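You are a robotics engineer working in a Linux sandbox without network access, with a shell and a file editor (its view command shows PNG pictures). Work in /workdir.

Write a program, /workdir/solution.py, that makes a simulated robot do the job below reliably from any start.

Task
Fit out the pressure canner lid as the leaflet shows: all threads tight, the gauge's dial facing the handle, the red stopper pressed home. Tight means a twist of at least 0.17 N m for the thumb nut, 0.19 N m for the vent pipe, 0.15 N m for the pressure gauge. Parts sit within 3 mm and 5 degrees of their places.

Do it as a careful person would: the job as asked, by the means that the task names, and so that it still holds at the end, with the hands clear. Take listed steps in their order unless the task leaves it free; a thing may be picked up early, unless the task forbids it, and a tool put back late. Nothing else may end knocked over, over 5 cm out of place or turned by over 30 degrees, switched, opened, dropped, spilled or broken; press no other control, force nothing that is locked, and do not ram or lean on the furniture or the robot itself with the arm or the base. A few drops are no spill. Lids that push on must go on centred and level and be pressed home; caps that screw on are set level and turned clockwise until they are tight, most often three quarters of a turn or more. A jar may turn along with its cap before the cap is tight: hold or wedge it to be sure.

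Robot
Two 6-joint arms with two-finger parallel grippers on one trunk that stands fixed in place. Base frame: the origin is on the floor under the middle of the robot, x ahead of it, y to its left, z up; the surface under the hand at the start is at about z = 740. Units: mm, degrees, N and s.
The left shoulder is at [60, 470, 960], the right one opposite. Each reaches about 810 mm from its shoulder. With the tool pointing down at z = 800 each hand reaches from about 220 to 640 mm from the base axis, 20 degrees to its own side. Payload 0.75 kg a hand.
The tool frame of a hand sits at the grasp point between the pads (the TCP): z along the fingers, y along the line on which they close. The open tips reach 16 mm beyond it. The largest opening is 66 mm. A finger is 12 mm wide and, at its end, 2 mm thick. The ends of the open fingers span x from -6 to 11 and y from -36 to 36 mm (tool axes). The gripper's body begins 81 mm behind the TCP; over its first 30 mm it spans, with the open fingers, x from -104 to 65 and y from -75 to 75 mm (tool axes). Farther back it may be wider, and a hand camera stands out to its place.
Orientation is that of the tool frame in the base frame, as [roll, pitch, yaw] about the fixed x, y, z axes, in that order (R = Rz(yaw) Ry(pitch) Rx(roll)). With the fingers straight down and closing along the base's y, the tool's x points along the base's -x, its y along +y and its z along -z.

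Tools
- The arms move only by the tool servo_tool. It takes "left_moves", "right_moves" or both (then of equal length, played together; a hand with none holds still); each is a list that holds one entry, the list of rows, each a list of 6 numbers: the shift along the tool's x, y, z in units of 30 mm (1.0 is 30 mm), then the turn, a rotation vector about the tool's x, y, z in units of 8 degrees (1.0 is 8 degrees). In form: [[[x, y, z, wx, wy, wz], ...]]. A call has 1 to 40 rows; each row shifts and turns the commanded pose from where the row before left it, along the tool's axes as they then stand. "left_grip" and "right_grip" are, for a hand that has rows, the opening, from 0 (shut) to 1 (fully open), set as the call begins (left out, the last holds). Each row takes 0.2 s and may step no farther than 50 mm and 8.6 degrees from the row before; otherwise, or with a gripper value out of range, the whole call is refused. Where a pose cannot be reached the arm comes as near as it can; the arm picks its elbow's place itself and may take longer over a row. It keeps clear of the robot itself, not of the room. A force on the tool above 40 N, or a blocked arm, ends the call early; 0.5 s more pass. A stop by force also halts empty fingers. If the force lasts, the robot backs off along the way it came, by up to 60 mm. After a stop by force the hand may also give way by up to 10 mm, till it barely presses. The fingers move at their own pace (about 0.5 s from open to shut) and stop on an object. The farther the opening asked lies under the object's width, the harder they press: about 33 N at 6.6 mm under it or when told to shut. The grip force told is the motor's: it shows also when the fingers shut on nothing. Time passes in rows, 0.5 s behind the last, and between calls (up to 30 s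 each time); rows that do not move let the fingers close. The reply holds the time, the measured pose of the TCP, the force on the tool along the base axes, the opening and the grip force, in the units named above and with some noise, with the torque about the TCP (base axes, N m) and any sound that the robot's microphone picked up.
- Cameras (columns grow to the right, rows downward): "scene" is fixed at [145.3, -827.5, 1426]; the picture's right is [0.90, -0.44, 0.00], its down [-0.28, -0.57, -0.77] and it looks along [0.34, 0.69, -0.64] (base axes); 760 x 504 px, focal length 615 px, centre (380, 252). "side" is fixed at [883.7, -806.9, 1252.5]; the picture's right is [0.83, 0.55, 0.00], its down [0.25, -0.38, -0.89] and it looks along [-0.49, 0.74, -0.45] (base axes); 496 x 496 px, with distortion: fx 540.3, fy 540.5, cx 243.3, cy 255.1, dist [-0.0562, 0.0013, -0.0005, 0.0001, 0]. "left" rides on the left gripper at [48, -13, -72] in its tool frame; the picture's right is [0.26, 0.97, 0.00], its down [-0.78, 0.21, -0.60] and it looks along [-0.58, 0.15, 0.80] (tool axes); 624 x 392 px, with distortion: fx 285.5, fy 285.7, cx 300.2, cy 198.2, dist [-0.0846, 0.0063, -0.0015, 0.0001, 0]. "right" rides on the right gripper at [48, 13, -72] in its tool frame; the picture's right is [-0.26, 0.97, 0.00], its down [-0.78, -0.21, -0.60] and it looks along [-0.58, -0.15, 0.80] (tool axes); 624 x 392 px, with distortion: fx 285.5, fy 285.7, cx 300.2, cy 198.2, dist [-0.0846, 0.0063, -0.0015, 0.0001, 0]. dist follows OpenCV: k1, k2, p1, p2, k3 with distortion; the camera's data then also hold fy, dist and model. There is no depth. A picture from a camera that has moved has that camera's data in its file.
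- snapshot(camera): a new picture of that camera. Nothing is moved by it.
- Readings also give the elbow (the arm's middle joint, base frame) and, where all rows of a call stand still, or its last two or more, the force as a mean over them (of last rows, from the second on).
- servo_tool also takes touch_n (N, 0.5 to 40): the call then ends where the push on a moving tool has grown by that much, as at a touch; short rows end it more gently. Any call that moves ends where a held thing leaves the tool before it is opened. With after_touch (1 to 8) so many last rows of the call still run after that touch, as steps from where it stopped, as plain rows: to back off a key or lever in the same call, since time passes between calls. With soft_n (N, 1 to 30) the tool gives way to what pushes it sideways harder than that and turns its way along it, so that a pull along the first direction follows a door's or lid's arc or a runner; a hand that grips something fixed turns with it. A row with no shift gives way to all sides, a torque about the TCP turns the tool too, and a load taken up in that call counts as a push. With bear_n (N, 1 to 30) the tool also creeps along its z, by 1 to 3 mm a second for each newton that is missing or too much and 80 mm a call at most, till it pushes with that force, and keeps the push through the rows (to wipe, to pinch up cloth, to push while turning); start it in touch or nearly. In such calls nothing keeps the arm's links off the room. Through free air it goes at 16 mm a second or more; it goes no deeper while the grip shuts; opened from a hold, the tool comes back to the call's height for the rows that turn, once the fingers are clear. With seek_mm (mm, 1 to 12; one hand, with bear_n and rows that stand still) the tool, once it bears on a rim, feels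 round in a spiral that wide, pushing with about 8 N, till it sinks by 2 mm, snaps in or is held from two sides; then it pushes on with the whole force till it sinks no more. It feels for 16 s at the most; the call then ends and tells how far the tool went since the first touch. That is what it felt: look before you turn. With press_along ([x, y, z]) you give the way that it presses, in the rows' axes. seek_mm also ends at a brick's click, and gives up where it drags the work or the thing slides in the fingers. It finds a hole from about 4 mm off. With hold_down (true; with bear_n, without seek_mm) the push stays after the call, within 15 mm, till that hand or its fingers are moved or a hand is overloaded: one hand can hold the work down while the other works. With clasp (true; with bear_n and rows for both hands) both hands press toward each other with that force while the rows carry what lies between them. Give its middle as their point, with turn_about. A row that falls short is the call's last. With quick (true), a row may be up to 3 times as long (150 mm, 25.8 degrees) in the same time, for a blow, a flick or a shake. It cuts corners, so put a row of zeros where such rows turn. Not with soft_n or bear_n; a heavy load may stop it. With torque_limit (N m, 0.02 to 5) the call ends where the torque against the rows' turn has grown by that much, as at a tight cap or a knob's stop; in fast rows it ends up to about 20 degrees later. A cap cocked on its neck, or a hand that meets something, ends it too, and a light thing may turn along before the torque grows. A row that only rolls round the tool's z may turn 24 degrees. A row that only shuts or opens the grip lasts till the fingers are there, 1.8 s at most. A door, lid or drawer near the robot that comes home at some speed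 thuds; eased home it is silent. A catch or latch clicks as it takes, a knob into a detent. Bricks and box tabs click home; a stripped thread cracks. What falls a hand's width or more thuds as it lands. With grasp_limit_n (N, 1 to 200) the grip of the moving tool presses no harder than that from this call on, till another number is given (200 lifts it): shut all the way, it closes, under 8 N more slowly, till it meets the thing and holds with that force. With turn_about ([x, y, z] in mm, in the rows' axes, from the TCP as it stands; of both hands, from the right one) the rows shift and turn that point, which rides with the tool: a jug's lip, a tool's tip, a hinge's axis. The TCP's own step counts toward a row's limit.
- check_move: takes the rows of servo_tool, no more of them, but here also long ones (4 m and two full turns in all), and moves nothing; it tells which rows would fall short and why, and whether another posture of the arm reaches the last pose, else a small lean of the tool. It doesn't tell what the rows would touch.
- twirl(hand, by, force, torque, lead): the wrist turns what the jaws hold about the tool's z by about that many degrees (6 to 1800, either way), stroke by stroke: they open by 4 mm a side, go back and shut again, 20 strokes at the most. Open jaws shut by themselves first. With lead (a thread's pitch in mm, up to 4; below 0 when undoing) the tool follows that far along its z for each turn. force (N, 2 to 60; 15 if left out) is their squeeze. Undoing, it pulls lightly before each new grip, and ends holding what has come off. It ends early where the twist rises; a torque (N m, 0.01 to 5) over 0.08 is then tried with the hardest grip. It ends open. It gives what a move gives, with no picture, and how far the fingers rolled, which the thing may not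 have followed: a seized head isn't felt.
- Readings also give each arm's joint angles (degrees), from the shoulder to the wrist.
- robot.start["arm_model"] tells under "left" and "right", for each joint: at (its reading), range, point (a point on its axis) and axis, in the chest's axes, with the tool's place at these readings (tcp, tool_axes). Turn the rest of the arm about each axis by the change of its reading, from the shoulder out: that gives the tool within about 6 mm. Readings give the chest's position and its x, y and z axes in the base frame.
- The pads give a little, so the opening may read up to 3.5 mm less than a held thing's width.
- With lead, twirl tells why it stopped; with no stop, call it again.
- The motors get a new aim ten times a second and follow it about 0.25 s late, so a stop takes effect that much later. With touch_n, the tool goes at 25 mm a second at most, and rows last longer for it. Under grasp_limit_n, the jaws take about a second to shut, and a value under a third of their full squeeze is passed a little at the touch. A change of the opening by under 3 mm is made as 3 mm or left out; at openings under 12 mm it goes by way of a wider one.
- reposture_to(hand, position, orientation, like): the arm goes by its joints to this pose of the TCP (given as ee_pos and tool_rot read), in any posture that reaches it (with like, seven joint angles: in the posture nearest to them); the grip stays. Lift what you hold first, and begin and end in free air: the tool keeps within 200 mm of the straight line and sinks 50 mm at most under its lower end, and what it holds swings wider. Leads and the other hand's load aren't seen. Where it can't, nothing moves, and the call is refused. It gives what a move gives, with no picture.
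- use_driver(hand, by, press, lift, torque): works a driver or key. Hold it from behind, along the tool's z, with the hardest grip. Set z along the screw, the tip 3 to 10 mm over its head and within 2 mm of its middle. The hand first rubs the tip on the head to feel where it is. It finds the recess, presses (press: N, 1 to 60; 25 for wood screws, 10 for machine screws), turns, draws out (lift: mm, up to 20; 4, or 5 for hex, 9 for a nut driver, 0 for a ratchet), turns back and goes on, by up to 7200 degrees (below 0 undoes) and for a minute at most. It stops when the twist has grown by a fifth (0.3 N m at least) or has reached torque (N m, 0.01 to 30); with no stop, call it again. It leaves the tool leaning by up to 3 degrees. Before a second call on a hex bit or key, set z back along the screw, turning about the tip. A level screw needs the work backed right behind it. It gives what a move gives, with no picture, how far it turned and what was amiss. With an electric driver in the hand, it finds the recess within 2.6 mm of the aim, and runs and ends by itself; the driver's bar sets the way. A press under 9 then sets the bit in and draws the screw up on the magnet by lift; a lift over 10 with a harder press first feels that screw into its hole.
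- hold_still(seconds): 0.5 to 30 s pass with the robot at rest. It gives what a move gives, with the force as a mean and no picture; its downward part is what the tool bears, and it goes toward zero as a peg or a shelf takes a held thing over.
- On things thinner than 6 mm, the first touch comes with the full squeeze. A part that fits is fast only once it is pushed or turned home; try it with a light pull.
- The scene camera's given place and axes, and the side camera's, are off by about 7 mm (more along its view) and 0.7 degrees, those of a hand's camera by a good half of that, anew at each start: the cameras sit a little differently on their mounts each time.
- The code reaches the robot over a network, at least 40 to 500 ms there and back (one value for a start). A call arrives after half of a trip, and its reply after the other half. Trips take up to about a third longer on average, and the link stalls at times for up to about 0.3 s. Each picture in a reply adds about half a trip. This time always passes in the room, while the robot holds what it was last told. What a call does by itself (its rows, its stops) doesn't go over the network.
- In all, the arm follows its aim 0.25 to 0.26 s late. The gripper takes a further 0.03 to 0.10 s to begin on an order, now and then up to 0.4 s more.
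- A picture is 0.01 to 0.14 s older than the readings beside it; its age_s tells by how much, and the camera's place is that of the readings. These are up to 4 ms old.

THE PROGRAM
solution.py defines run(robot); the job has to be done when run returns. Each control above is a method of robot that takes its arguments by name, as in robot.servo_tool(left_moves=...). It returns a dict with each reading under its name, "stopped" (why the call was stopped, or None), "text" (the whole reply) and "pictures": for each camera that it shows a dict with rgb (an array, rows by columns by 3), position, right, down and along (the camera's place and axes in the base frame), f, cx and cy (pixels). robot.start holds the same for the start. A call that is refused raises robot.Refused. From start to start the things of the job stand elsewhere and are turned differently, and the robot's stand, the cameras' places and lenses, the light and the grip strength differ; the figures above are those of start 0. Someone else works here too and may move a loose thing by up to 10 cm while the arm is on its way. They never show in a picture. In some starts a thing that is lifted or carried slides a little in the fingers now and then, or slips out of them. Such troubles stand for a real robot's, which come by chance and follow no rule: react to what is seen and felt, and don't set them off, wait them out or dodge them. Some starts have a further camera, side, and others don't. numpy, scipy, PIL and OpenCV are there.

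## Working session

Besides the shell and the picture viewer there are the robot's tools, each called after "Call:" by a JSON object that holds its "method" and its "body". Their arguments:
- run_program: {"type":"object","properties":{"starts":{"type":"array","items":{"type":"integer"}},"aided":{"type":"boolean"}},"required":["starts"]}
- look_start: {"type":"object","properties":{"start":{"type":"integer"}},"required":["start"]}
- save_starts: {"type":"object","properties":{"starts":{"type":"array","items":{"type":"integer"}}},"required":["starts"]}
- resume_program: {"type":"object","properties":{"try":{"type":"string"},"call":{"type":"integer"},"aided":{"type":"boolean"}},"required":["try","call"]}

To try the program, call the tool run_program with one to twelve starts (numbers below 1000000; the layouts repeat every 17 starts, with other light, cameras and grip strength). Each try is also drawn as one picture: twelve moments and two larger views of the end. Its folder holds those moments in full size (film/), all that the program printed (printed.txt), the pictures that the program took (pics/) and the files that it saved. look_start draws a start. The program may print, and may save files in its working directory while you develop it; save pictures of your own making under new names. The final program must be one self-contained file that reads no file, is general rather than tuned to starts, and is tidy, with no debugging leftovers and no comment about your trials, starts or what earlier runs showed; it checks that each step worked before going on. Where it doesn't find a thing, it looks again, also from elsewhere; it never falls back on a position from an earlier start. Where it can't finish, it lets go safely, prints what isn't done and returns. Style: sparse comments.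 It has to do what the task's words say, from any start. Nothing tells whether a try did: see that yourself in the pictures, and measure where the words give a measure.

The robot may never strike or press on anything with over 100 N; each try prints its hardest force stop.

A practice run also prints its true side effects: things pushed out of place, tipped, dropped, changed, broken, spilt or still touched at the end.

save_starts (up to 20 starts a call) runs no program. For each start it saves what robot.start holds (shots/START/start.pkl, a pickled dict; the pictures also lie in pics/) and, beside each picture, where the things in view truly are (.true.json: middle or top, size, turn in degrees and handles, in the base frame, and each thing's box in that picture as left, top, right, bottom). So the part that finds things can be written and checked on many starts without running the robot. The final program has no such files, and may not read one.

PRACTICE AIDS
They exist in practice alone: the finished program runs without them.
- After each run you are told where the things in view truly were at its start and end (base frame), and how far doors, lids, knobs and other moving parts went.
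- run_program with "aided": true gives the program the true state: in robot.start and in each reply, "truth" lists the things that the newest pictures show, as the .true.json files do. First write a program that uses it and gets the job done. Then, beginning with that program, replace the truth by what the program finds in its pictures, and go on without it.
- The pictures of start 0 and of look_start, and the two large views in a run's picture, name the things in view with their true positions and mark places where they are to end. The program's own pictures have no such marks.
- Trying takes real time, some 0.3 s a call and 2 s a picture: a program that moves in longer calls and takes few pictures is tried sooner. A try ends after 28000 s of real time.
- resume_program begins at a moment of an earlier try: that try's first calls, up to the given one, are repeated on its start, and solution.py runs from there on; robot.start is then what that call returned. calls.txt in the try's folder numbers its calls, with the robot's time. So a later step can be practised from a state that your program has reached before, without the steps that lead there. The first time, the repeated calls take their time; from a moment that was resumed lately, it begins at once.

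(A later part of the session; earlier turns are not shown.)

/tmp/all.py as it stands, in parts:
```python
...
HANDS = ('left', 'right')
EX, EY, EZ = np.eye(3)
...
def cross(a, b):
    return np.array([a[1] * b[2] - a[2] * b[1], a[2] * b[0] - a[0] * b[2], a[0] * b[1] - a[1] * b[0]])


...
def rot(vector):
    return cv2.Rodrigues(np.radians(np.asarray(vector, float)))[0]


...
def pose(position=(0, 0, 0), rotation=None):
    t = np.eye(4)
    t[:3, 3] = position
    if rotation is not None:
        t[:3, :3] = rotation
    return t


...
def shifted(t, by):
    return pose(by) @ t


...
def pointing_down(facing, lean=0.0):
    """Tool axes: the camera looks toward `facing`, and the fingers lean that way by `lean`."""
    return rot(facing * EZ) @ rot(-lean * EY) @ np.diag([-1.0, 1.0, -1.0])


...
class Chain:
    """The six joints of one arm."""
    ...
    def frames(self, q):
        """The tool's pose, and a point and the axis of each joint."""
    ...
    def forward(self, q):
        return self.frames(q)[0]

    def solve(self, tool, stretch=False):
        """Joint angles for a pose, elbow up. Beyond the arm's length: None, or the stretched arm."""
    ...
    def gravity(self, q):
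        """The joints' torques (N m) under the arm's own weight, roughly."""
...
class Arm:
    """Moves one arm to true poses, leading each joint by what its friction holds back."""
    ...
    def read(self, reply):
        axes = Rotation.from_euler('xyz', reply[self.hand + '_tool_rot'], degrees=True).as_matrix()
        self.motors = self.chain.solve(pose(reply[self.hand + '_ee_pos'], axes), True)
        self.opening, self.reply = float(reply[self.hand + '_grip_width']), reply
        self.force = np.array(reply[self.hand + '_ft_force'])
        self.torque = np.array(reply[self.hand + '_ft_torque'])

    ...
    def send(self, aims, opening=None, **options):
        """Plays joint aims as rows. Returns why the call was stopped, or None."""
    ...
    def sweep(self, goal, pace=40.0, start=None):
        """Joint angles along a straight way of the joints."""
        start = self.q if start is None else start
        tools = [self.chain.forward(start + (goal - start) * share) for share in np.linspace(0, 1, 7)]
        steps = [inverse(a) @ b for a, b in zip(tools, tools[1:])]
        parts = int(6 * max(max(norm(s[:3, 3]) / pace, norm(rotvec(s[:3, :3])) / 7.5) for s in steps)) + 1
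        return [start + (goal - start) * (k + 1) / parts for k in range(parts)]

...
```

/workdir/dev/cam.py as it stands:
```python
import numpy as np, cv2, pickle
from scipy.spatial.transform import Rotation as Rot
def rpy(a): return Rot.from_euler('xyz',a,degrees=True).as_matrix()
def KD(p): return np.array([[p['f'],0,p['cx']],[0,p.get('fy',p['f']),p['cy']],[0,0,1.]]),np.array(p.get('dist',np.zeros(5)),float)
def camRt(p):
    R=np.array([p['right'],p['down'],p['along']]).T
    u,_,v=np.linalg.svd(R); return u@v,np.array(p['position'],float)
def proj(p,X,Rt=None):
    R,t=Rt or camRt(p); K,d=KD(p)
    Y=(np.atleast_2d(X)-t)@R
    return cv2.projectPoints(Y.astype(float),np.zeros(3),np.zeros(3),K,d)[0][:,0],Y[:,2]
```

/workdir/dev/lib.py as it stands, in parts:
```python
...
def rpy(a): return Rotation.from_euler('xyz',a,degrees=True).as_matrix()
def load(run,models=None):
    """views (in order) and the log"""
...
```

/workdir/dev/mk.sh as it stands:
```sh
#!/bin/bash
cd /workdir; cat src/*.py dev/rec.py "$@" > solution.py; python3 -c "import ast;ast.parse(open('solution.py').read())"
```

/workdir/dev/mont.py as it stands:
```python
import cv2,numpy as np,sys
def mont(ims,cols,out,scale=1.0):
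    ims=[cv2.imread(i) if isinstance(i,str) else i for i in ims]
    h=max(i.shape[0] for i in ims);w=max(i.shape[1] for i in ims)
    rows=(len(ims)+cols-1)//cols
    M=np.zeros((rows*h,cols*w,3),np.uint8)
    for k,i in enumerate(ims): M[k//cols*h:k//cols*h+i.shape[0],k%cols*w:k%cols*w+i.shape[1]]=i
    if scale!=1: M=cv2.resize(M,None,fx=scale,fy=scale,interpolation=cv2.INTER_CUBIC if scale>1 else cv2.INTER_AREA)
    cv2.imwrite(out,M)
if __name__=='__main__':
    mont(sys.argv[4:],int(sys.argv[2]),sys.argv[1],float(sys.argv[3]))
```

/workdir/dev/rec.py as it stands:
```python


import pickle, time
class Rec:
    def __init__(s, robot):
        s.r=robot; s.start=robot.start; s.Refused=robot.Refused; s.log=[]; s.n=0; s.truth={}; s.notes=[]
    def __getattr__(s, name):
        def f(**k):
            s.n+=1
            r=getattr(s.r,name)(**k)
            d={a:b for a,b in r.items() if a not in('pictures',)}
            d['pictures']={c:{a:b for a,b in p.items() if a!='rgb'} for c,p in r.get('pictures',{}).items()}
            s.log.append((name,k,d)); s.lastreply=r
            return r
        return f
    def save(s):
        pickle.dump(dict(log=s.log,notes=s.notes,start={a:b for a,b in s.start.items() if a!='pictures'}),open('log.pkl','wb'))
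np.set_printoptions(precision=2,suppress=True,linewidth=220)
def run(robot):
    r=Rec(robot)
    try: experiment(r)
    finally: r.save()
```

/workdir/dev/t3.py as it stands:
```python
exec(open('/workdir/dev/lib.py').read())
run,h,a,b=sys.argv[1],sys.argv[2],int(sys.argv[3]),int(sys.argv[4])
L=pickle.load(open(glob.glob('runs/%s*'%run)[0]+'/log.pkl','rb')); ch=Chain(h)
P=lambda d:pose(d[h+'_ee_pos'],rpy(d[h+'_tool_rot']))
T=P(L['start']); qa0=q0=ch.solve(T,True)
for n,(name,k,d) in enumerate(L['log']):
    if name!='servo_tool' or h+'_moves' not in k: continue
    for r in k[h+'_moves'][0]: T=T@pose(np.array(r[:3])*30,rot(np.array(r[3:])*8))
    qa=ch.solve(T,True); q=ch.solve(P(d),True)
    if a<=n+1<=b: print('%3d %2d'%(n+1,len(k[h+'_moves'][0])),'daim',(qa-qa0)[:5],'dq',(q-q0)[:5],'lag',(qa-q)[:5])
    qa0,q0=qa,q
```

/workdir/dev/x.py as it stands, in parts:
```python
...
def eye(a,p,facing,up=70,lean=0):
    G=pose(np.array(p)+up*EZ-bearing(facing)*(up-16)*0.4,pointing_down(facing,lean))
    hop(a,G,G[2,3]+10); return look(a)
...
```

View /workdir/v/m.png

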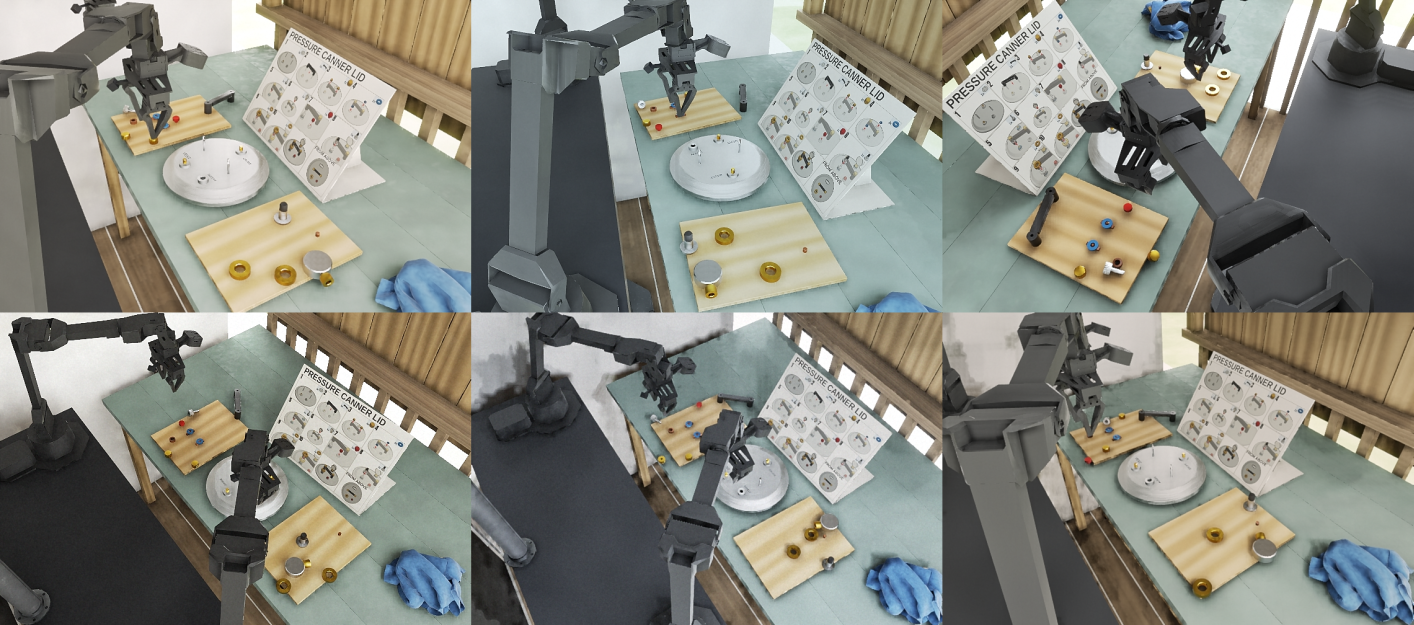

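```bash
cd /workdir; python3 dev/t8.py; cat > dev/t10.py <<'E'
exec(open('/workdir/dev/lib.py').read())
for run in ('005_start7','004_start7'):
  L=pickle.load(open('runs/%s/log.pkl'%run,'rb'))
  for h in HANDS:
    ch=Chain(h); P=lambda d:pose(d[h+'_ee_pos'],rpy(d[h+'_tool_rot']))
    T=P(L['start']); R=[]
    for n,(name,k,d) in enumerate(L['log']):
        if name=='reposture_to' and k['hand']==h: break
        if name!='servo_tool' or h+'_moves' not in k: continue
        if d['stopped']: break
        for r in k[h+'_moves'][0]: T=T@pose(np.array(r[:3])*30,rot(np.array(r[3:])*8))
        qa=ch.solve(T,True); q=ch.solve(P(d),True); t,p,ax=ch.frames(q)
        tau=np.cross(ax,t[:3,3]-p)@d[h+'_ft_force']/1000+ax@d[h+'_ft_torque']
        R.append((qa-q,tau,ch.gravity(q)))
    if len(R)<30: continue
    R=np.array(R); print(run,h,len(R))
    for j in range(6):
        lag,tau,g=R[:,:,j].T; A=np.c_[lag,np.ones(len(g)),g]; c=np.linalg.lstsq(A,tau,rcond=1e-6)[0]; print('  q%d'%(j+1),c,'sd %.3f of %.3f'%(np.std(A@c-tau),np.std(tau)),'lag sd %.2f'%lag.std())
E
python3 dev/t10.py; python3 dev/t3.py 005 left 20 75 | cut -c1-170
```

```text
005_start7 left 135 g range [ 0.    1.52  1.94 -0.19 -0.22 -0.  ] [0.   8.7  3.97 0.25 0.33 0.  ]
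  q1 n 30 const -0.07 g 0.000 band 0.14 band_g 0.000 last -0.053 sd 0.17
  q2 n 57 const 0.74 g -0.141 band 0.60 band_g 0.028 last 0.002 sd 0.24
  q3 n 55 const 0.21 g -0.080 band 0.30 band_g 0.009 last 0.055 sd 0.46
  q4 n 18 const -0.03 g 0.857 band -0.02 band_g 0.242 last 0.135 sd 0.41
  q5 n 62 const -0.04 g 0.209 band 0.20 band_g -0.145 last 0.028 sd 0.35
  q6 n 35 const 0.18 g -0.000 band 0.28 band_g 0.000 last -0.004 sd 0.34
005_start7 right 98 g range [ 0.    1.46  2.24 -0.19 -0.22 -0.  ] [0.   8.86 4.06 0.25 0.33 0.  ]
  q1 n 21 const 0.14 g 0.000 band 0.30 band_g 0.000 last -0.110 sd 0.27
  q2 n 40 const 0.32 g -0.100 band 0.10 band_g 0.089 last 0.023 sd 0.28
  q3 n 40 const -0.77 g 0.172 band 0.81 band_g -0.135 last 0.053 sd 0.37
  q4 n 24 const -0.45 g 0.318 band 0.06 band_g 0.105 last 0.115 sd 0.31
  q5 n 44 const 0.15 g -0.845 band 0.17 band_g 0.247 last 0.031 sd 0.35
  q6 n 29 const 0.35 g 0.000 band 0.27 band_g -0.000 last 0.004 sd 0.43
006_start7 left 43 g range [ 0.    1.51  3.35 -0.04 -0.02 -0.  ] [0.   9.5  3.83 0.01 0.01 0.  ]
  q3 n 13 const 0.71 g -0.298 band 1.32 band_g -0.260 last 0.130 sd 0.42
  q5 n 16 const 0.14 g 1.287 band 0.17 band_g 0.516 last 0.070 sd 0.38
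010_start7 left 105 g range [ 0.    1.51  3.61 -0.02 -0.12 -0.  ] [0.   9.14 3.83 0.02 0.01 0.  ]
010_start7 right 105 g range [ 0.    1.51  2.85 -0.02 -0.11 -0.  ] [0.   5.91 3.82 0.01 0.01 0.  ]
004_start7 list indices must be integers or slices, not str
005_start7 left 135
  q1 [-0.09 -0.    0.  ] sd 0.268 of 0.269 lag sd 0.17
  q2 [-1.21  0.4  -0.07] sd 0.972 of 1.336 lag sd 0.78
  q3 [-1.91 -0.6  -0.01] sd 1.679 of 1.950 lag sd 0.52
  q4 [-0.03 -0.   -0.24] sd 0.117 of 0.118 lag sd 0.46
  q5 [ 0.03 -0.51 -0.14] sd 1.277 of 1.277 lag sd 0.38
  q6 [-0.01 -0.    0.  ] sd 0.046 of 0.046 lag sd 0.40
005_start7 right 98
  q1 [-0.21 -0.02  0.  ] sd 0.321 of 0.325 lag sd 0.23
  q2 [-1.08 -0.1  -0.01] sd 1.022 of 1.316 lag sd 0.78
  q3 [-2.41 -2.26  0.44] sd 1.495 of 1.970 lag sd 0.52
  q4 [-0.1  -0.06 -0.15] sd 0.124 of 0.134 lag sd 0.53
  q5 [ 0.28 -0.67  1.3 ] sd 1.337 of 1.349 lag sd 0.45
  q6 [ 0.01 -0.   -0.  ] sd 0.059 of 0.059 lag sd 0.48
 21 12 daim [-17.   -55.14  34.02   6.55  29.31] dq [-17.3  -54.3   33.15   6.22  29.  ] lag [ 0.28 -0.04 -0.13 -0.25  0.93]
 41 11 daim [ 15.17  69.93 -51.63  -1.2  -18.12] dq [ 15.66  69.63 -51.56  -0.84 -16.99] lag [-0.21  0.27 -0.21 -0.61 -0.2 ]
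 42  2 daim [-0.05  2.15  2.68 -0.06 -4.38] dq [-0.01  2.74  0.65  0.   -3.39] lag [-0.25 -0.33  1.83 -0.67 -1.19]
 43  1 daim [-0.14 -1.06  0.62 -0.04 -0.61] dq [ 0.   -0.02  1.27 -0.37 -1.02] lag [-0.39 -1.37  1.17 -0.34 -0.78]
 44  1 daim [ 0.   -0.26  0.   -0.85  1.69] dq [-0.07 -0.06  0.4  -0.82  1.04] lag [-0.32 -1.56  0.77 -0.37 -0.13]
 45  1 daim [-0.   -0.53  0.    0.84 -1.86] dq [-0.1  -0.58  0.1   0.78 -1.53] lag [-0.22 -1.52  0.67 -0.31 -0.45]
 46  1 daim [ 0.   -0.14  0.   -0.37  1.  ] dq [-0.17 -0.16  0.1  -0.    0.59] lag [-0.06 -1.5   0.57 -0.67 -0.04]
 47  1 daim [ 0.   -0.07  0.    0.89 -1.11] dq [ 0.   -0.12  0.12  0.36 -0.55] lag [-0.06 -1.45  0.45 -0.14 -0.6 ]
 48  1 daim [ 0.   -0.    0.   -0.52 -0.16] dq [-0.04 -0.04  0.01  0.11 -0.55] lag [-0.02 -1.41  0.43 -0.77 -0.21]
 50 12 daim [-2.69  1.2  -7.07  0.05  7.61] dq [-2.43 -0.19 -6.73 -0.44  7.49] lag [-0.28 -0.02  0.1  -0.29 -0.08]
 51  2 daim [-0.06  2.35  3.1   0.53 -4.92] dq [-0.16  2.09  2.56  0.51 -4.49] lag [-0.17  0.24  0.63 -0.26 -0.51]
 52  1 daim [ 0.    0.06 -0.    0.   -0.53] dq [ 0.02  0.13  0.28 -0.1  -0.69] lag [-0.19  0.17  0.35 -0.16 -0.35]
 53  1 daim [ 0.    0.    0.    0.06 -0.27] dq [-0.02  0.04 -0.    0.03 -0.25] lag [-0.17  0.14  0.36 -0.13 -0.36]
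 55 24 daim [ 3.73  0.5  -7.61 -0.58  7.59] dq [ 3.36  0.82 -7.57 -0.21  7.68] lag [ 0.21 -0.18  0.32 -0.5  -0.45]
 56  2 daim [ 0.23  2.05  2.88 -0.   -4.7 ] dq [ 0.01  1.64  1.98 -0.03 -3.94] lag [ 0.43  0.24  1.22 -0.48 -1.21]
 57  1 daim [ 0.    0.37 -0.    1.41 -0.02] dq [ 0.33  0.29  0.29  0.86 -0.47] lag [ 0.1   0.31  0.93  0.08 -0.76]
 58  1 daim [ 0.    0.   -0.   -1.24 -0.26] dq [ 0.01  0.09  0.24 -0.42 -0.5 ] lag [ 0.09  0.22  0.69 -0.74 -0.52]
 59  1 daim [-0.   -1.74  0.   -0.19  0.  ] dq [ 0.06 -0.14  0.11 -0.62 -0.05] lag [ 0.04 -1.37  0.59 -0.32 -0.47]
 60  1 daim [-0.   -0.07  0.    0.47 -0.31] dq [ 0.01 -0.06 -0.02  0.34  0.05] lag [ 0.03 -1.38  0.6  -0.18 -0.83]
 61  1 daim [ 0.   -0.    0.   -0.55  0.01] dq [ 0.02 -0.06  0.07 -0.04 -0.1 ] lag [ 0.01 -1.33  0.54 -0.69 -0.72]
 62  1 daim [ 0.   -0.    0.   -0.12 -0.06] dq [ 0.   -0.06  0.01 -0.48  0.01] lag [ 0.01 -1.27  0.53 -0.34 -0.79]
 64  3 daim [ 0.   -4.11 -4.9   0.    9.12] dq [ 0.02 -3.8  -4.14  0.04  8.26] lag [-0.01 -1.58 -0.23 -0.38  0.07]
 65 13 daim [ -7.69 -20.88  47.32   0.61 -25.94] dq [ -7.49 -21.34  46.29   0.66 -25.48] lag [-0.21 -1.12  0.8  -0.43 -0.4 ]
 66  2 daim [-0.05  5.44  1.1  -0.47 -4.8 ] dq [-0.37  4.17  0.84  0.06 -4.5 ] lag [ 0.11  0.15  1.07 -0.95 -0.7 ]
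 67  1 daim [-0.   -0.   -0.    1.02  0.77] dq [-0.04  0.08  0.22  0.5  -0.08] lag [ 0.15  0.07  0.85 -0.43  0.15]
 68  1 daim [-0.   -1.51 -0.   -0.36 -0.92] dq [ 0.03 -0.23  0.09 -0.3  -0.33] lag [ 0.12 -1.21  0.75 -0.5  -0.44]
 70 13 daim [-2.12 -2.36 -4.27 -0.87  6.43] dq [-1.63 -2.57 -3.24 -0.78  5.95] lag [-0.36 -1.   -0.28 -0.59  0.04]
 71  2 daim [-0.11  5.12  2.24  0.43 -5.45] dq [-0.08  3.56  1.48  0.08 -5.16] lag [-0.39  0.56  0.48 -0.25 -0.25]
 72  1 daim [ 0.   -0.    0.   -0.61 -0.54] dq [-0.2   0.36 -0.   -0.27 -0.32] lag [-0.19  0.2   0.48 -0.59 -0.47]
 73  1 daim [-0.   -1.54  0.    0.9  -0.1 ] dq [ 0.02 -0.37  0.04  0.82 -0.21] lag [-0.21 -0.97  0.43 -0.51 -0.36]
 74  1 daim [ 0.    0.    0.   -0.44  0.  ] dq [ 0.   -0.06  0.06 -0.17 -0.07] lag [-0.21 -0.91  0.38 -0.78 -0.28]Traceback (most recent call last):
  File "/workdir/dev/t10.py", line 6, in <module>
    T=P(L['start']); R=[]
        ~^^^^^^^^^
TypeError: list indices must be integers or slices, not str
```

```bash
cd /workdir; cat dev/t1.py dev/t2.py | cut -c1-260; head -c 1500 runs/004_start7/printed.txt; head -40 runs/004_start7/calls.txt | cut -c1-150; wc -l runs/004_start7/calls.txt
```

```text
import sys; sys.path[:0]=['src','dev']
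from a_base import *
from cam import pickle,rpy,camRt
from scipy.optimize import least_squares
np.set_printoptions(precision=3,suppress=True,linewidth=200)
for run in('runs/003_start3','runs/003_start7'):
  L=pickle.load(open(run+'/log.pkl','rb'))
  for h in HANDS:
    ch=Chain(h);D=[];dq=[]
    for c,p,r in L['log']:
        if c!=h: continue
        T=pose(r[h+'_ee_pos'],rpy(r[h+'_tool_rot']));R,t=camRt(p);D.append((T,pose(t,R)))
        dq.append(ch.solve(T)-np.array(r[h+'_joint angles'])[[0,1,3,4,5,6]])
    print(np.mean(dq,0),np.std(dq,0))
    M0=inverse(D[0][0])@D[0][1]
    def res(x):
        B=pose(x[:3],rot(x[3:6]));M=M0@pose(x[6:9],rot(x[9:]));o=[]
        for T,C in D:
            E=shifted(turned(T@M,x[3:6],(T@M)[:3,3]),x[:3]);o.append(np.r_[E[:3,3]-C[:3,3],3*rotvec(E[:3,:3]@C[:3,:3].T)])
        return np.ravel(o)
    s=least_squares(res,np.zeros(12));M=M0@pose(s.x[6:9],rot(s.x[9:]));print(h,s.x[:6],M[:3,3],rotvec(M[:3,:3]),s.fun.reshape(-1,6).std(0)/[1,1,1,3,3,3])
exec(open('/workdir/dev/lib.py').read())
from sfm import fmask
from cam import camRt
for run in('runs/003_start3','runs/003_start7'):
  L=pickle.load(open(run+'/log.pkl','rb')); log=L['log']
  M={h:fmask([p['rgb'] for c,p,r in log if c==h])==0 for h in HANDS}
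  for sel,src in((log[::2],0),(log[::2],1),(log[1::2],0),(log[1::2],1),(log[::4],0)):
    mod={h:ArmModel(h) for h in HANDS}
    def q(c,p,r):
        if src==0: return mod[c].chain.solve(pose(r[c+'_ee_pos'],rpy(r[c+'_tool_rot'])))
        R,t=camRt(p); return mod[c].chain.solve(pose(t,R)@inverse(CAMERA_MOUNT[c]))
    V=[View(p,mod[c],q(c,p,r),66) for c,p,r in sel]
    t=time.time();P,S=feature_tracks(V,[M[c] for c,p,r in sel]);t1=time.time()
    P,e,play,C=adjust(V,P,S)
    print(run,src,len(V),len(P),len(S),'med %.3f inl %.2f'%(np.median(e),(e<1.2).mean()),'play',np.degrees(play[:,:3]).std(0)*10,play[:,3:].std(0),'t %.1f %.1f'%(t1-t,time.time()-t1))
    for h in HANDS: print('   ',mod[h].values)
    print('   sd',np.sqrt(np.diag(C))[:18])
clock: 106.8
left_ee_pos: [431.5, 198.3, 765.5]
left_tool_rot: [-179.7, 0.1, 179.9]
left_ft_force: [-2.8, 2.0, -1.3]
left_ft_torque: [-0.18, -0.29, -0.03]
left_grip_width: 0.0
left_finger_force: 25.8
left_joint angles: [36.1, 37.9, 0.0, 92.6, 0.2, 49.3, 35.8]
left_elbow: [247.1, 334.0, 1160.2]
right_ee_pos: [280.5, -68.4, 1089.8]
right_tool_rot: [-179.2, -0.6, -179.8]
right_ft_force: [-0.9, 0.1, -0.2]
right_ft_torque: [0.0, 0.02, 0.02]
right_grip_width: 66.0
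right_finger_force: 0.0
right_joint angles: [61.2, 22.9, 0.0, 52.4, 0.2, 105.8, 60.9]
right_elbow: [143.0, -319.9, 1212.9]
left joints allow a turn about the tool's z of: [210.0, -140.0]
chest position: [0.1, -0.0, 960.0]
chest axes: [[1.0, 0.0, 0.0], [0.0, 1.0, 0.0], [0.0, 0.0, 1.0]]
stopped in row 8 (left hand): the force on the tool changed by as much as was asked; the commanded pose now lies on the row's line, as far along as the tool got
clock: 123.5
left_ee_pos: [433.2, 197.4, 765.1]
left_tool_rot: [-179.3, 0.6, 179.9]
left_ft_force: [0.8, 0.2, 9.2]
left_mean force: [0.08, 0.01, 7.71]
left_ft_torque: [0.0, -0.09, -0.04]
left_grip_width: 0.0
left_finger_force: 26.1
left_joint angles: [36.1, 37.9, 0.0, 92.7, 0.2, 48.6, 35.8]
left_elbow: [247.1, 334.0, 1160.2]
right_ee_pos: [280.5, -68.4, 1089.8]
right_tool_rot: [-179.2, -0.6, -179.8]
right_ft_force: [1.1, 0.3, 0.2]
right_mean force: [-0.19, -0.13, 0.14]
right_ft_torque: [0.01, 0.03, 0.02]
right_grip_width: 66.0
right_finger_force: 0.1
right_joint angles: [61.2, 22.9, 1 2.0 s servo_tool
2 2.8 s servo_tool
3 3.5 s servo_tool
4 4.3 s servo_tool
5 5.1 s servo_tool
6 5.9 s servo_tool
7 6.7 s servo_tool
8 7.5 s servo_tool
9 8.3 s servo_tool
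10 9.0 s servo_tool
11 9.8 s servo_tool
12 10.6 s servo_tool
13 11.4 s servo_tool
14 12.2 s servo_tool
15 13.0 s servo_tool
16 13.8 s servo_tool
17 14.6 s servo_tool
18 15.3 s servo_tool
19 16.1 s servo_tool
20 16.9 s servo_tool
21 17.7 s servo_tool
22 18.5 s servo_tool
23 19.3 s servo_tool
24 20.1 s servo_tool
25 20.8 s servo_tool
26 21.7 s servo_tool
27 22.5 s servo_tool
28 23.3 s servo_tool
29 24.1 s servo_tool
30 24.9 s servo_tool
31 25.6 s servo_tool
32 26.4 s servo_tool
33 27.2 s servo_tool
34 28.0 s servo_tool
35 28.8 s servo_tool
36 29.6 s servo_tool
37 30.4 s servo_tool
38 31.1 s servo_tool
39 31.9 s servo_tool
40 32.7 s servo_tool
123 runs/004_start7/calls.txt
```

```bash
cd /workdir; cat > dev/e11.py <<'E'
def experiment(r):
    a=Arm(r,'left'); ch=a.chain
    T=pose([470,150,850],pointing_down(-30)); q0=ch.solve(T)
    a.send(a.sweep(q0))
    def lag(tag):
        E=ch.forward(a.motors); print('%-10s'%tag,(a.aim-a.motors)[:5],(E[:3,3]-ch.forward(a.aim)[:3,3])@rot(-38*EZ))
    def hold(s): a.read(r.hold_still(seconds=s))
    Q=lambda z: ch.solve(shifted(T,z*EZ))
    for tag,zs in(('3x10',[20,10,0]),('3x10+2',[20,10,0,0,0]),('10x3',list(range(27,-1,-3))),('1x30',[0])):
        for k in range(3):
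            a.send([Q(15),Q(30)]); a.send([Q(z) for z in zs]); lag(tag)
            if k==0:
                for s in(.5,1,3): hold(s); lag('  hold%g'%s)
    for amp in (1.0,1.6):
      for k in range(3):
        a.send([Q(15*(-1)**k),Q(30*(-1)**k)]); B=np.array([.3,.9,.7,.5,.5,0])*amp
        a.send([Q(0)]+[Q(0)+B*s*m for m in(1,.75,.5) for s in(1,-1)]+[Q(0)]); lag('dither%g'%amp)
      hold(2); lag('  hold')
    for j in(3,4):
      for d in(.3,.3,.3,.3,-.3,-.3,-.3,-.3):
        m=a.motors.copy(); a.send([a.aim+d*np.eye(6)[j]]); m1=a.motors.copy(); hold(1); print('q%d'%(j+1),d,(m1-m)[:5],(a.motors-m1)[:5],'%.2f'%(a.aim-a.motors)[j])
E
dev/mk.sh dev/e11.py
```

```text
(no output)
```

Call:
{"method": "run_program", "body": {"starts": [7], "aided": true}}

```text
start 7: the program ran to its end; ended at 119 s after 83 calls; force stops 0; side effects: none; picture: runs/012_start7/film.png
truly, at the start (base frame, mm): canner lid middle [406.0, 19.0, 780.0], turned -90.0 degrees; bridge handle middle [550.0, 289.0, 763.0], turned 38.0 degrees; sealing washer middle [375.0, 310.0, 759.0], turned -90.0 degrees; sealing washer middle [375.0, 250.0, 759.0], turned -90.0 degrees; pressure regulator middle [281.0, -238.0, 773.0], turned 161.0 degrees; weight ring middle [399.0, -377.0, 755.0], turned 94.0 degrees; weight ring middle [328.0, -378.0, 755.0], turned 89.0 degrees; thumb nut middle [310.0, 368.0, 758.0], turned 61.0 degrees; thumb nut middle [265.0, 349.0, 758.0], turned 159.0 degrees; vent pipe middle [445.0, 373.0, 759.0], turned 67.0 degrees; pressure gauge middle [512.0, -240.0, 761.0], turned 114.0 degrees; safety stopper middle [328.0, 404.0, 751.0], turned -178.0 degrees; canner parts board middle [405.0, 280.0, 751.0], turned -90.0 degrees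; canner lid leaflet middle [684.0, -34.0, 873.0], turned -88.0 degrees; canner parts board middle [403.0, -277.0, 749.0], turned -94.0 degrees
truly, at the end (base frame, mm): canner lid middle [406.0, 19.0, 780.0], turned -90.0 degrees; bridge handle middle [550.0, 289.0, 763.0], turned 38.0 degrees; sealing washer middle [375.0, 310.0, 759.0], turned -90.0 degrees; sealing washer middle [375.0, 250.0, 759.0], turned -90.0 degrees; pressure regulator middle [281.0, -238.0, 773.0], turned 161.0 degrees; weight ring middle [399.0, -377.0, 755.0], turned 94.0 degrees; weight ring middle [328.0, -378.0, 755.0], turned 89.0 degrees; thumb nut middle [310.0, 368.0, 758.0], turned 61.0 degrees; thumb nut middle [265.0, 349.0, 758.0], turned 159.0 degrees; vent pipe middle [445.0, 373.0, 759.0], turned 67.0 degrees; pressure gauge middle [512.0, -240.0, 761.0], turned 114.0 degrees; safety stopper middle [328.0, 404.0, 751.0], turned -178.0 degrees; canner parts board middle [405.0, 280.0, 751.0], turned -90.0 degrees; canner lid leaflet middle [684.0, -34.0, 873.0], turned -88.0 degrees; canner parts board middle [403.0, -277.0, 749.0], turned -94.0 degrees
 6.6 ]
3x10+2     [-0.04  0.05  0.75 -0.03 -0.28] [ 3.01 -0.44  4.1 ]
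10x3       [-0.04  0.34  0.3  -0.06 -0.33] [ 1.07 -0.56  4.6 ]
  hold0.5  [-0.04  0.35  0.23 -0.06 -0.27] [ 0.93 -0.54  4.3 ]
  hold1    [-0.01  0.27  0.33 -0.08 -0.39] [ 0.89 -0.32  4.1 ]
  hold3    [-0.04  0.24  0.27 -0.09 -0.4 ] [ 0.49 -0.63  3.5 ]
10x3       [-0.01  0.31  0.75 -0.05 -0.65] [ 2.25 -0.28  6.5 ]
10x3       [-0.01  0.    0.96 -0.05 -0.56] [ 3.11 -0.24  4.8 ]
1x30       [ 0.01  0.59  0.34 -0.05 -0.53] [ 1.06 -0.06  7.1 ]
  hold0.5  [-0.01  0.62  0.03 -0.05 -0.24] [ 0.47 -0.27  5.8 ]
  hold1    [-0.02  0.64 -0.08 -0.05 -0.15] [ 0.25 -0.32  5.4 ]
  hold3    [-0.02  0.58 -0.15 -0.06 -0.12] [-0.11 -0.34  4.5 ]
1x30       [ 0.02  0.47  0.9  -0.14 -0.84] [ 2.61 -0.25  8.7 ]
1x30       [-0.01  0.31  1.4  -0.14 -1.18] [ 3.71 -0.53  9.7 ]
dither1    [ 0.11 -0.26  0.52  0.   -0.26] [1.34 1.05 0.2 ]
dither1    [ 0.12 -1.    0.78 -0.21 -0.45] [ 0.55  0.43 -5.3 ]
dither1    [ 0.05 -0.22  0.27 -0.18  0.18] [ 1.62 -0.13 -0.7 ]
  hold     [ 0.05 -0.29  0.37 -0.2   0.05] [ 1.54 -0.19 -0.8 ]
dither1.6  [ 0.1  -0.19  0.51  0.03 -0.13] [1.9  0.98 0.8 ]
dither1.6  [-0.2  -1.    0.22 -0.    0.08] [-0.58 -1.85 -8.  ]
dither1.6  [-0.05 -0.81  0.4   0.12 -0.21] [-0.22 -0.04 -5.4 ]
  hold     [-0.05 -0.77  0.36  0.12 -0.21] [-0.36 -0.03 -5.2 ]
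q4 0.3 [-0.02 -0.01 -0.05  0.44  0.1 ] [-0.   -0.04  0.05 -0.   -0.01] -0.01
q4 0.3 [ 0.   -0.01 -0.01 -0.    0.01] [ 0.01  0.02 -0.1  -0.    0.08] 0.29
q4 0.3 [-0.02 -0.06  0.11  0.42 -0.11] [-0.01 -0.02  0.02 -0.    0.  ] 0.16
q4 0.3 [ 0.04 -0.02  0.04  0.32 -0.06] [ 0.    0.01 -0.07 -0.    0.05] 0.15
q4 -0.3 [-0.04  0.   -0.02  0.1   0.01] [ 0.   -0.02 -0.01 -0.    0.03] -0.26
q4 -0.3 [ 0.   -0.06 -0.06 -0.42  0.17] [-0.    0.02 -0.1  -0.    0.08] -0.13
q4 -0.3 [-0.01  0.01 -0.04 -0.    0.03] [-0.01  0.01 -0.04 -0.    0.03] -0.43
q4 -0.3 [ 0.02 -0.02  0.03 -0.58 -0.34] [-0.01 -0.01  0.03 -0.   -0.02] -0.15
q5 0.3 [-0.01  0.06 -0.1  -0.15  0.47] [-0.   -0.03  0.05 -0.   -0.02] -0.40
q5 0.3 [ 0.02 -0.06  0.09  0.02  0.07] [-0.01  0.05 -0.14  0.03  0.28] -0.45
q5 0.3 [0. 0. 0. 0. 0.] [-0.   -0.02  0.06 -0.   -0.04] -0.11
q5 0.3 [ 0.   -0.06  0.09  0.12  0.05] [ 0.   -0.04  0.09  0.   -0.05] 0.18
q5 -0.3 [-0.01  0.06 -0.11  0.01  0.15] [ 0.   -0.05  0.08  0.   -0.04] -0.23
q5 -0.3 [0. 0. 0. 0. 0.] [ 0.    0.01 -0.07 -0.    0.05] -0.58
q5 -0.3 [-0.   -0.02  0.06 -0.06 -0.43] [0. 0. 0. 0. 0.] -0.45
q5 -0.3 [ 0.   -0.03  0.05 -0.01 -0.12] [0. 0. 0. 0. 0.] -0.63
```

```bash
cd /workdir; head -14 runs/012_start7/printed.txt
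```

```text
3x10       [-0.02  0.39  0.58 -0.05 -0.56] [ 1.81 -0.36  6.4 ]
  hold0.5  [-0.02  0.32  0.63 -0.06 -0.64] [ 1.67 -0.35  6.  ]
  hold1    [-0.02  0.3   0.56 -0.06 -0.55] [ 1.59 -0.41  5.5 ]
  hold3    [-0.02  0.23  0.49 -0.08 -0.51] [ 1.23 -0.44  4.5 ]
3x10       [-0.03  0.14  1.18 -0.03 -0.81] [ 3.59 -0.37  7.1 ]
3x10       [-0.04  0.07  1.09 -0.05 -0.75] [ 3.21 -0.54  6.  ]
3x10+2     [-0.02  0.39  0.2  -0.06 -0.27] [ 0.81 -0.38  4.5 ]
  hold0.5  [-0.01  0.32  0.25 -0.08 -0.37] [ 0.67 -0.37  4.2 ]
  hold1    [-0.04  0.32  0.2  -0.08 -0.31] [ 0.57 -0.57  3.9 ]
  hold3    [-0.03  0.25  0.2  -0.09 -0.34] [ 0.35 -0.61  3.3 ]
3x10+2     [-0.05  0.29  0.8  -0.05 -0.68] [ 2.35 -0.57  6.6 ]
3x10+2     [-0.04  0.05  0.75 -0.03 -0.28] [ 3.01 -0.44  4.1 ]
10x3       [-0.04  0.34  0.3  -0.06 -0.33] [ 1.07 -0.56  4.6 ]
  hold0.5  [-0.04  0.35  0.23 -0.06 -0.27] [ 0.93 -0.54  4.3 ]
```

```bash
cd /workdir; cat > dev/e11.py <<'E'
def experiment(r):
    a=Arm(r,'left'); ch=a.chain
    T=pose([470,150,850],pointing_down(-30)); q0=ch.solve(T)
    a.send(a.sweep(q0))
    def lag():
        E=ch.forward(a.motors); return '%s %s'%((a.aim-a.motors)[[1,2,4]],((E[:3,3]-ch.forward(a.aim)[:3,3])@rot(-38*EZ))[[0,2]])
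    def hold(s): a.read(r.hold_still(seconds=s))
    Q=lambda z: ch.solve(shifted(T,z*EZ))
    for k in range(26):
        if k in(12,18,19,20,21): hold(5); print('hold')
        a.send([Q(15),Q(30)]); s=lag(); a.send([Q(z) for z in (20,10,0)]); print('%5.1f'%a.reply['clock'],s,'|',lag())
E
dev/mk.sh dev/e11.py
```

```text
(no output)
```

Call:
{"method": "resume_program", "body": {"try": "012_start7", "call": 1, "aided": true}}

```text
start 7: the program ran to its end; ended at 87 s after 58 calls; force stops 0; side effects: none; picture: runs/013_start7/film.png
truly, at the start (base frame, mm): canner lid middle [406.0, 19.0, 780.0], turned -90.0 degrees; bridge handle middle [550.0, 289.0, 763.0], turned 38.0 degrees; sealing washer middle [375.0, 310.0, 759.0], turned -90.0 degrees; sealing washer middle [375.0, 250.0, 759.0], turned -90.0 degrees; pressure regulator middle [281.0, -238.0, 773.0], turned 161.0 degrees; weight ring middle [399.0, -377.0, 755.0], turned 94.0 degrees; weight ring middle [328.0, -378.0, 755.0], turned 89.0 degrees; thumb nut middle [310.0, 368.0, 758.0], turned 61.0 degrees; thumb nut middle [265.0, 349.0, 758.0], turned 159.0 degrees; vent pipe middle [445.0, 373.0, 759.0], turned 67.0 degrees; pressure gauge middle [512.0, -240.0, 761.0], turned 114.0 degrees; safety stopper middle [328.0, 404.0, 751.0], turned -178.0 degrees; canner parts board middle [405.0, 280.0, 751.0], turned -90.0 degrees; canner lid leaflet middle [684.0, -34.0, 873.0], turned -88.0 degrees; canner parts board middle [403.0, -277.0, 749.0], turned -94.0 degrees
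truly, at the end (base frame, mm): canner lid middle [406.0, 19.0, 780.0], turned -90.0 degrees; bridge handle middle [550.0, 289.0, 763.0], turned 38.0 degrees; sealing washer middle [375.0, 310.0, 759.0], turned -90.0 degrees; sealing washer middle [375.0, 250.0, 759.0], turned -90.0 degrees; pressure regulator middle [281.0, -238.0, 773.0], turned 161.0 degrees; weight ring middle [399.0, -377.0, 755.0], turned 94.0 degrees; weight ring middle [328.0, -378.0, 755.0], turned 89.0 degrees; thumb nut middle [310.0, 368.0, 758.0], turned 61.0 degrees; thumb nut middle [265.0, 349.0, 758.0], turned 159.0 degrees; vent pipe middle [445.0, 373.0, 759.0], turned 67.0 degrees; pressure gauge middle [512.0, -240.0, 761.0], turned 114.0 degrees; safety stopper middle [328.0, 404.0, 751.0], turned -178.0 degrees; canner parts board middle [405.0, 280.0, 751.0], turned -90.0 degrees; canner lid leaflet middle [684.0, -34.0, 873.0], turned -88.0 degrees; canner parts board middle [403.0, -277.0, 749.0], turned -94.0 degrees
  4.7 [-1.63 -0.26  0.79] [ -1.07 -16.1 ] | [-0.21  1.29 -0.16] [5.79 4.5 ]
  6.8 [-1.47 -0.49  0.96] [ -1.37 -15.8 ] | [0.23 0.47 0.32] [4.01 4.4 ]
  9.0 [-1.79 -0.12  0.81] [ -0.55 -16.9 ] | [-0.04  0.93  0.12] [5.23 4.3 ]
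 11.2 [-1.27 -0.93  1.2 ] [ -2.41 -16.2 ] | [0.25 0.46 0.3 ] [3.95 4.6 ]
 13.4 [-1.51 -0.45  0.86] [ -1.57 -16.  ] | [0.08 0.69 0.24] [4.63 4.2 ]
 15.6 [-1.98 -0.11  0.99] [ -0.19 -18.6 ] | [-0.05  0.55  0.52] [4.59 2.3 ]
 17.7 [-1.61 -0.33  0.84] [ -1.19 -16.3 ] | [0.45 0.24 0.32] [3.18 5.3 ]
 19.9 [-1.58 -0.14  0.72] [ -0.61 -15.1 ] | [0.08 0.77 0.15] [4.71 4.6 ]
 22.1 [-1.61 -0.54  1.05] [ -1.55 -17.3 ] | [0.27 0.07 0.67] [3.2 2.8]
 24.3 [-1.5  -0.84  1.24] [ -2.22 -17.8 ] | [0.17 0.39 0.45] [3.9 3.5]
 26.4 [-1.65 -0.37  0.93] [ -1.19 -16.9 ] | [-0.07  0.88  0.2 ] [5.15 3.7 ]
 28.6 [-1.38 -0.56  0.93] [ -1.65 -15.3 ] | [0.45 0.17 0.38] [3.07 5.  ]
hold
 36.4 [-1.36 -0.95  1.29] [ -2.35 -17.1 ] | [0.49 0.26 0.25] [3.17 5.8 ]
 38.6 [-0.95 -1.47  1.41] [ -3.91 -16.  ] | [ 0.42 -0.06  0.65] [2.73 3.5 ]
 40.7 [-1.41 -0.7   1.09] [ -1.85 -16.3 ] | [0.31 0.27 0.42] [3.46 4.2 ]
 42.9 [-1.2  -1.13  1.31] [ -2.93 -16.5 ] | [0.24 0.35 0.42] [3.73 3.9 ]
 45.1 [-1.57 -0.32  0.78] [ -1.3 -15.9] | [0.29 0.53 0.18] [3.96 5.3 ]
 47.3 [-1.66 -0.29  1.05] [ -0.36 -16.6 ] | [0.18 0.49 0.33] [4.06 4.1 ]
hold
 55.0 [-1.25 -0.99  1.22] [ -2.6 -16.3] | [0.27 0.24 0.49] [3.49 3.7 ]
hold
 62.8 [-1.36 -0.78  1.13] [ -2.07 -16.3 ] | [0.13 0.74 0.13] [4.59 4.9 ]
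hold
 70.6 [-1.56 -0.52  0.97] [ -1.63 -16.8 ] | [0.36 0.09 0.56] [3.09 3.7 ]
hold
 78.3 [-1.67 -0.46  1.02] [ -1.35 -17.5 ] | [0.02 0.95 0.03] [5.13 4.9 ]
 80.5 [-1.83 -0.    0.72] [ -0.33 -16.7 ] | [0.02 0.95 0.03] [5.13 4.9 ]
 82.7 [-1.81  0.01  0.68] [ -0.35 -16.4 ] | [0.29 0.38 0.34] [3.71 4.5 ]
 84.9 [-1.59 -0.51  0.98] [ -1.57 -17.  ] | [0.15 0.42 0.43] [4.01 3.5 ]
 87.0 [-1.76 -0.21  0.86] [ -0.79 -17.1 ] | [0.28 0.15 0.58] [3.31 3.3 ]
```

```bash
cd /workdir; tail -6 runs/005_start7/printed.txt | cut -c1-250; tail -22 runs/005_start7/calls.txt | head -12; cat runs/009_start7/printed.txt | cut -c1-200 | head -30; cat dev/e8.py
```

```text
[1.16 0.42 2.68] 6 False [ 0.16  0.13 -1.93] [ 0.6  -0.09  0.14]
[-1.03 -2.21 -3.94] 3 True [-0.14 -0.21 -1.34] [-0.26  0.78  0.35]
{1: array([ 0.14,  0.71,  0.3 , -0.07,  0.07,  0.17]), -1: array([-0.27, -1.07, -0.57, -0.12, -0.23, -0.21])}
314.5 [-0.16 -2.03 -0.86 -0.02 -0.1  -0.07]
315.2 [-0.16 -2.01 -0.58  0.02 -0.09 -0.08]
[ 0.07 -0.77 -3.95] 6 False [ 0.18  0.73 -0.44] [ 0.14 -0.04 -0.03]
281 307.7 s servo_tool
282 309.3 s servo_tool
283 310.1 s servo_tool
284 310.1 s snapshot
285 311.2 s servo_tool
286 311.3 s snapshot
287 312.3 s servo_tool
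288 312.4 s snapshot
289 313.6 s servo_tool
290 314.5 s reposture_to
291 315.2 s servo_tool
292 316.9 s servo_tool
 29:0.09 59:0.09 89:0.08 119:0.01 149:0.08 z 834.5 23.4 ([406.0, 77.0, 824.0], -32.0, 0) ([406.0, 19.0, 780.0], -90.0, 0)
 179:0.05 209:0.10 239:0.01 269:0.10 299:0.03 329:0.02 359:0.06 389:0.09 419:0.00 449:0.05 z 830.6 23.4 ([404.0, 78.0, 823.0], 28.0, 0) ([405.0, 20.0, 780.0], -89.0, 0)
 479:0.06 508:-0.02 538:0.06 568:0.07 599:0.08 629:0.08 659:0.03 689:0.02 718:0.12 724:0.00 754:0.07 z 829.3 23.1 ([404.0, 78.0, 822.0], 84.0, 0) ([405.0, 20.0, 780.0], -89.0, 0)
 783:0.08 813:0.04 843:0.07 873:0.03 903:0.04 933:0.08 963:0.09 993:0.03 1023:0.07 1053:0.10 z 828.4 23.4 ([403.0, 78.0, 821.0], 146.0, 0) ([404.0, 21.0, 780.0], -89.0, 0)
 1082:0.06 1112:0.06 1142:0.06 1172:0.07 1202:0.06 1232:0.06 1262:0.05 1292:0.06 1322:0.12 1327:0.15 1331:0.18 1336:0.28 z 828.0 23.1 ([403.0, 79.0, 820.0], -136.0, 0) ([404.0, 21.0, 780.0], -89.0, 0)
 1365:0.11 1370:0.06 1400:0.05 1430:0.04 1460:0.03 1490:0.09 1520:0.03 1550:0.02 1580:0.03 1610:0.09 1640:0.09 z 828.1 23.9 ([403.0, 79.0, 819.0], -78.0, 0) ([404.0, 21.0, 780.0], -89.0, 0)
 1669:0.02 1699:0.06 1729:0.01 1759:0.11 1764:0.11 1769:0.09 1799:0.07 1829:0.07 1859:0.10 1889:0.06 1919:0.09 1949:0.09 z 828.2 23.9 ([403.0, 79.0, 819.0], -27.0, 0) ([404.0, 21.0, 780.0], -89.0, 0)
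 1979:0.03 2009:0.05 2038:0.08 2069:0.10 2098:0.08 2128:0.08 2157:0.29 2161:0.42 2166:0.41 2172:0.33 2178:0.07 2207:0.17 2213:0.21 2219:0.00 2248:0.05 z 829.0 0.0 ([396.0, 81.0, 818.0], 137.0, 0) ([39
 2278:0.01 2308:0.02 2338:0.02 2368:0.00 2398:-0.02 2428:0.01 2458:-0.03 2488:-0.02 2518:-0.02 2548:-0.05 z 828.7 0.0 ([425.0, 49.0, 818.0], 118.0, 0) ([423.0, -9.0, 780.0], -92.0, 0)
   TEXT: left joints allow a turn about the tool's z of: [320.0, -20.0]
[([310.0, 368.0, 758.0], 61.0, 0), ([427.0, 48.0, 818.0], 117.0, 0)]
def experiment(r):
    a=Arm.__new__(Arm)
    d=r.servo_tool(left_moves=[[[0.]*6]]); r.start=d
    arms=resume(r,7); a=arms['left']; look(a)
    total=0; done=False
    for stroke in range(9):
        o=''
        while turnpos(a)<130 and not done:
            t0=turnpos(a); step=30 if abs(a.torque[2])<0.11 else 5
            roll(a,step,8); total+=turnpos(a)-t0
            o+=' %d:%.2f'%(total,a.torque[2])+str(sounds(a) or '')
            if abs(a.torque[2])>0.8 or sounds(a): done=True
            if r.n>150: done=True
        look(a); print(o,'z %.1f'%a.tool[2,3],a.opening,tr(r,'nut')[-1],tr(r,'canner lid')[0])
        if done: break
        a.grip(40); roll(a,-150-turnpos(a)); a.grip(0)
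    extra(a); a.grip(45); a.move(shifted(a.tool,50*EZ)); look(a); print(tr(r,'nut'))
```

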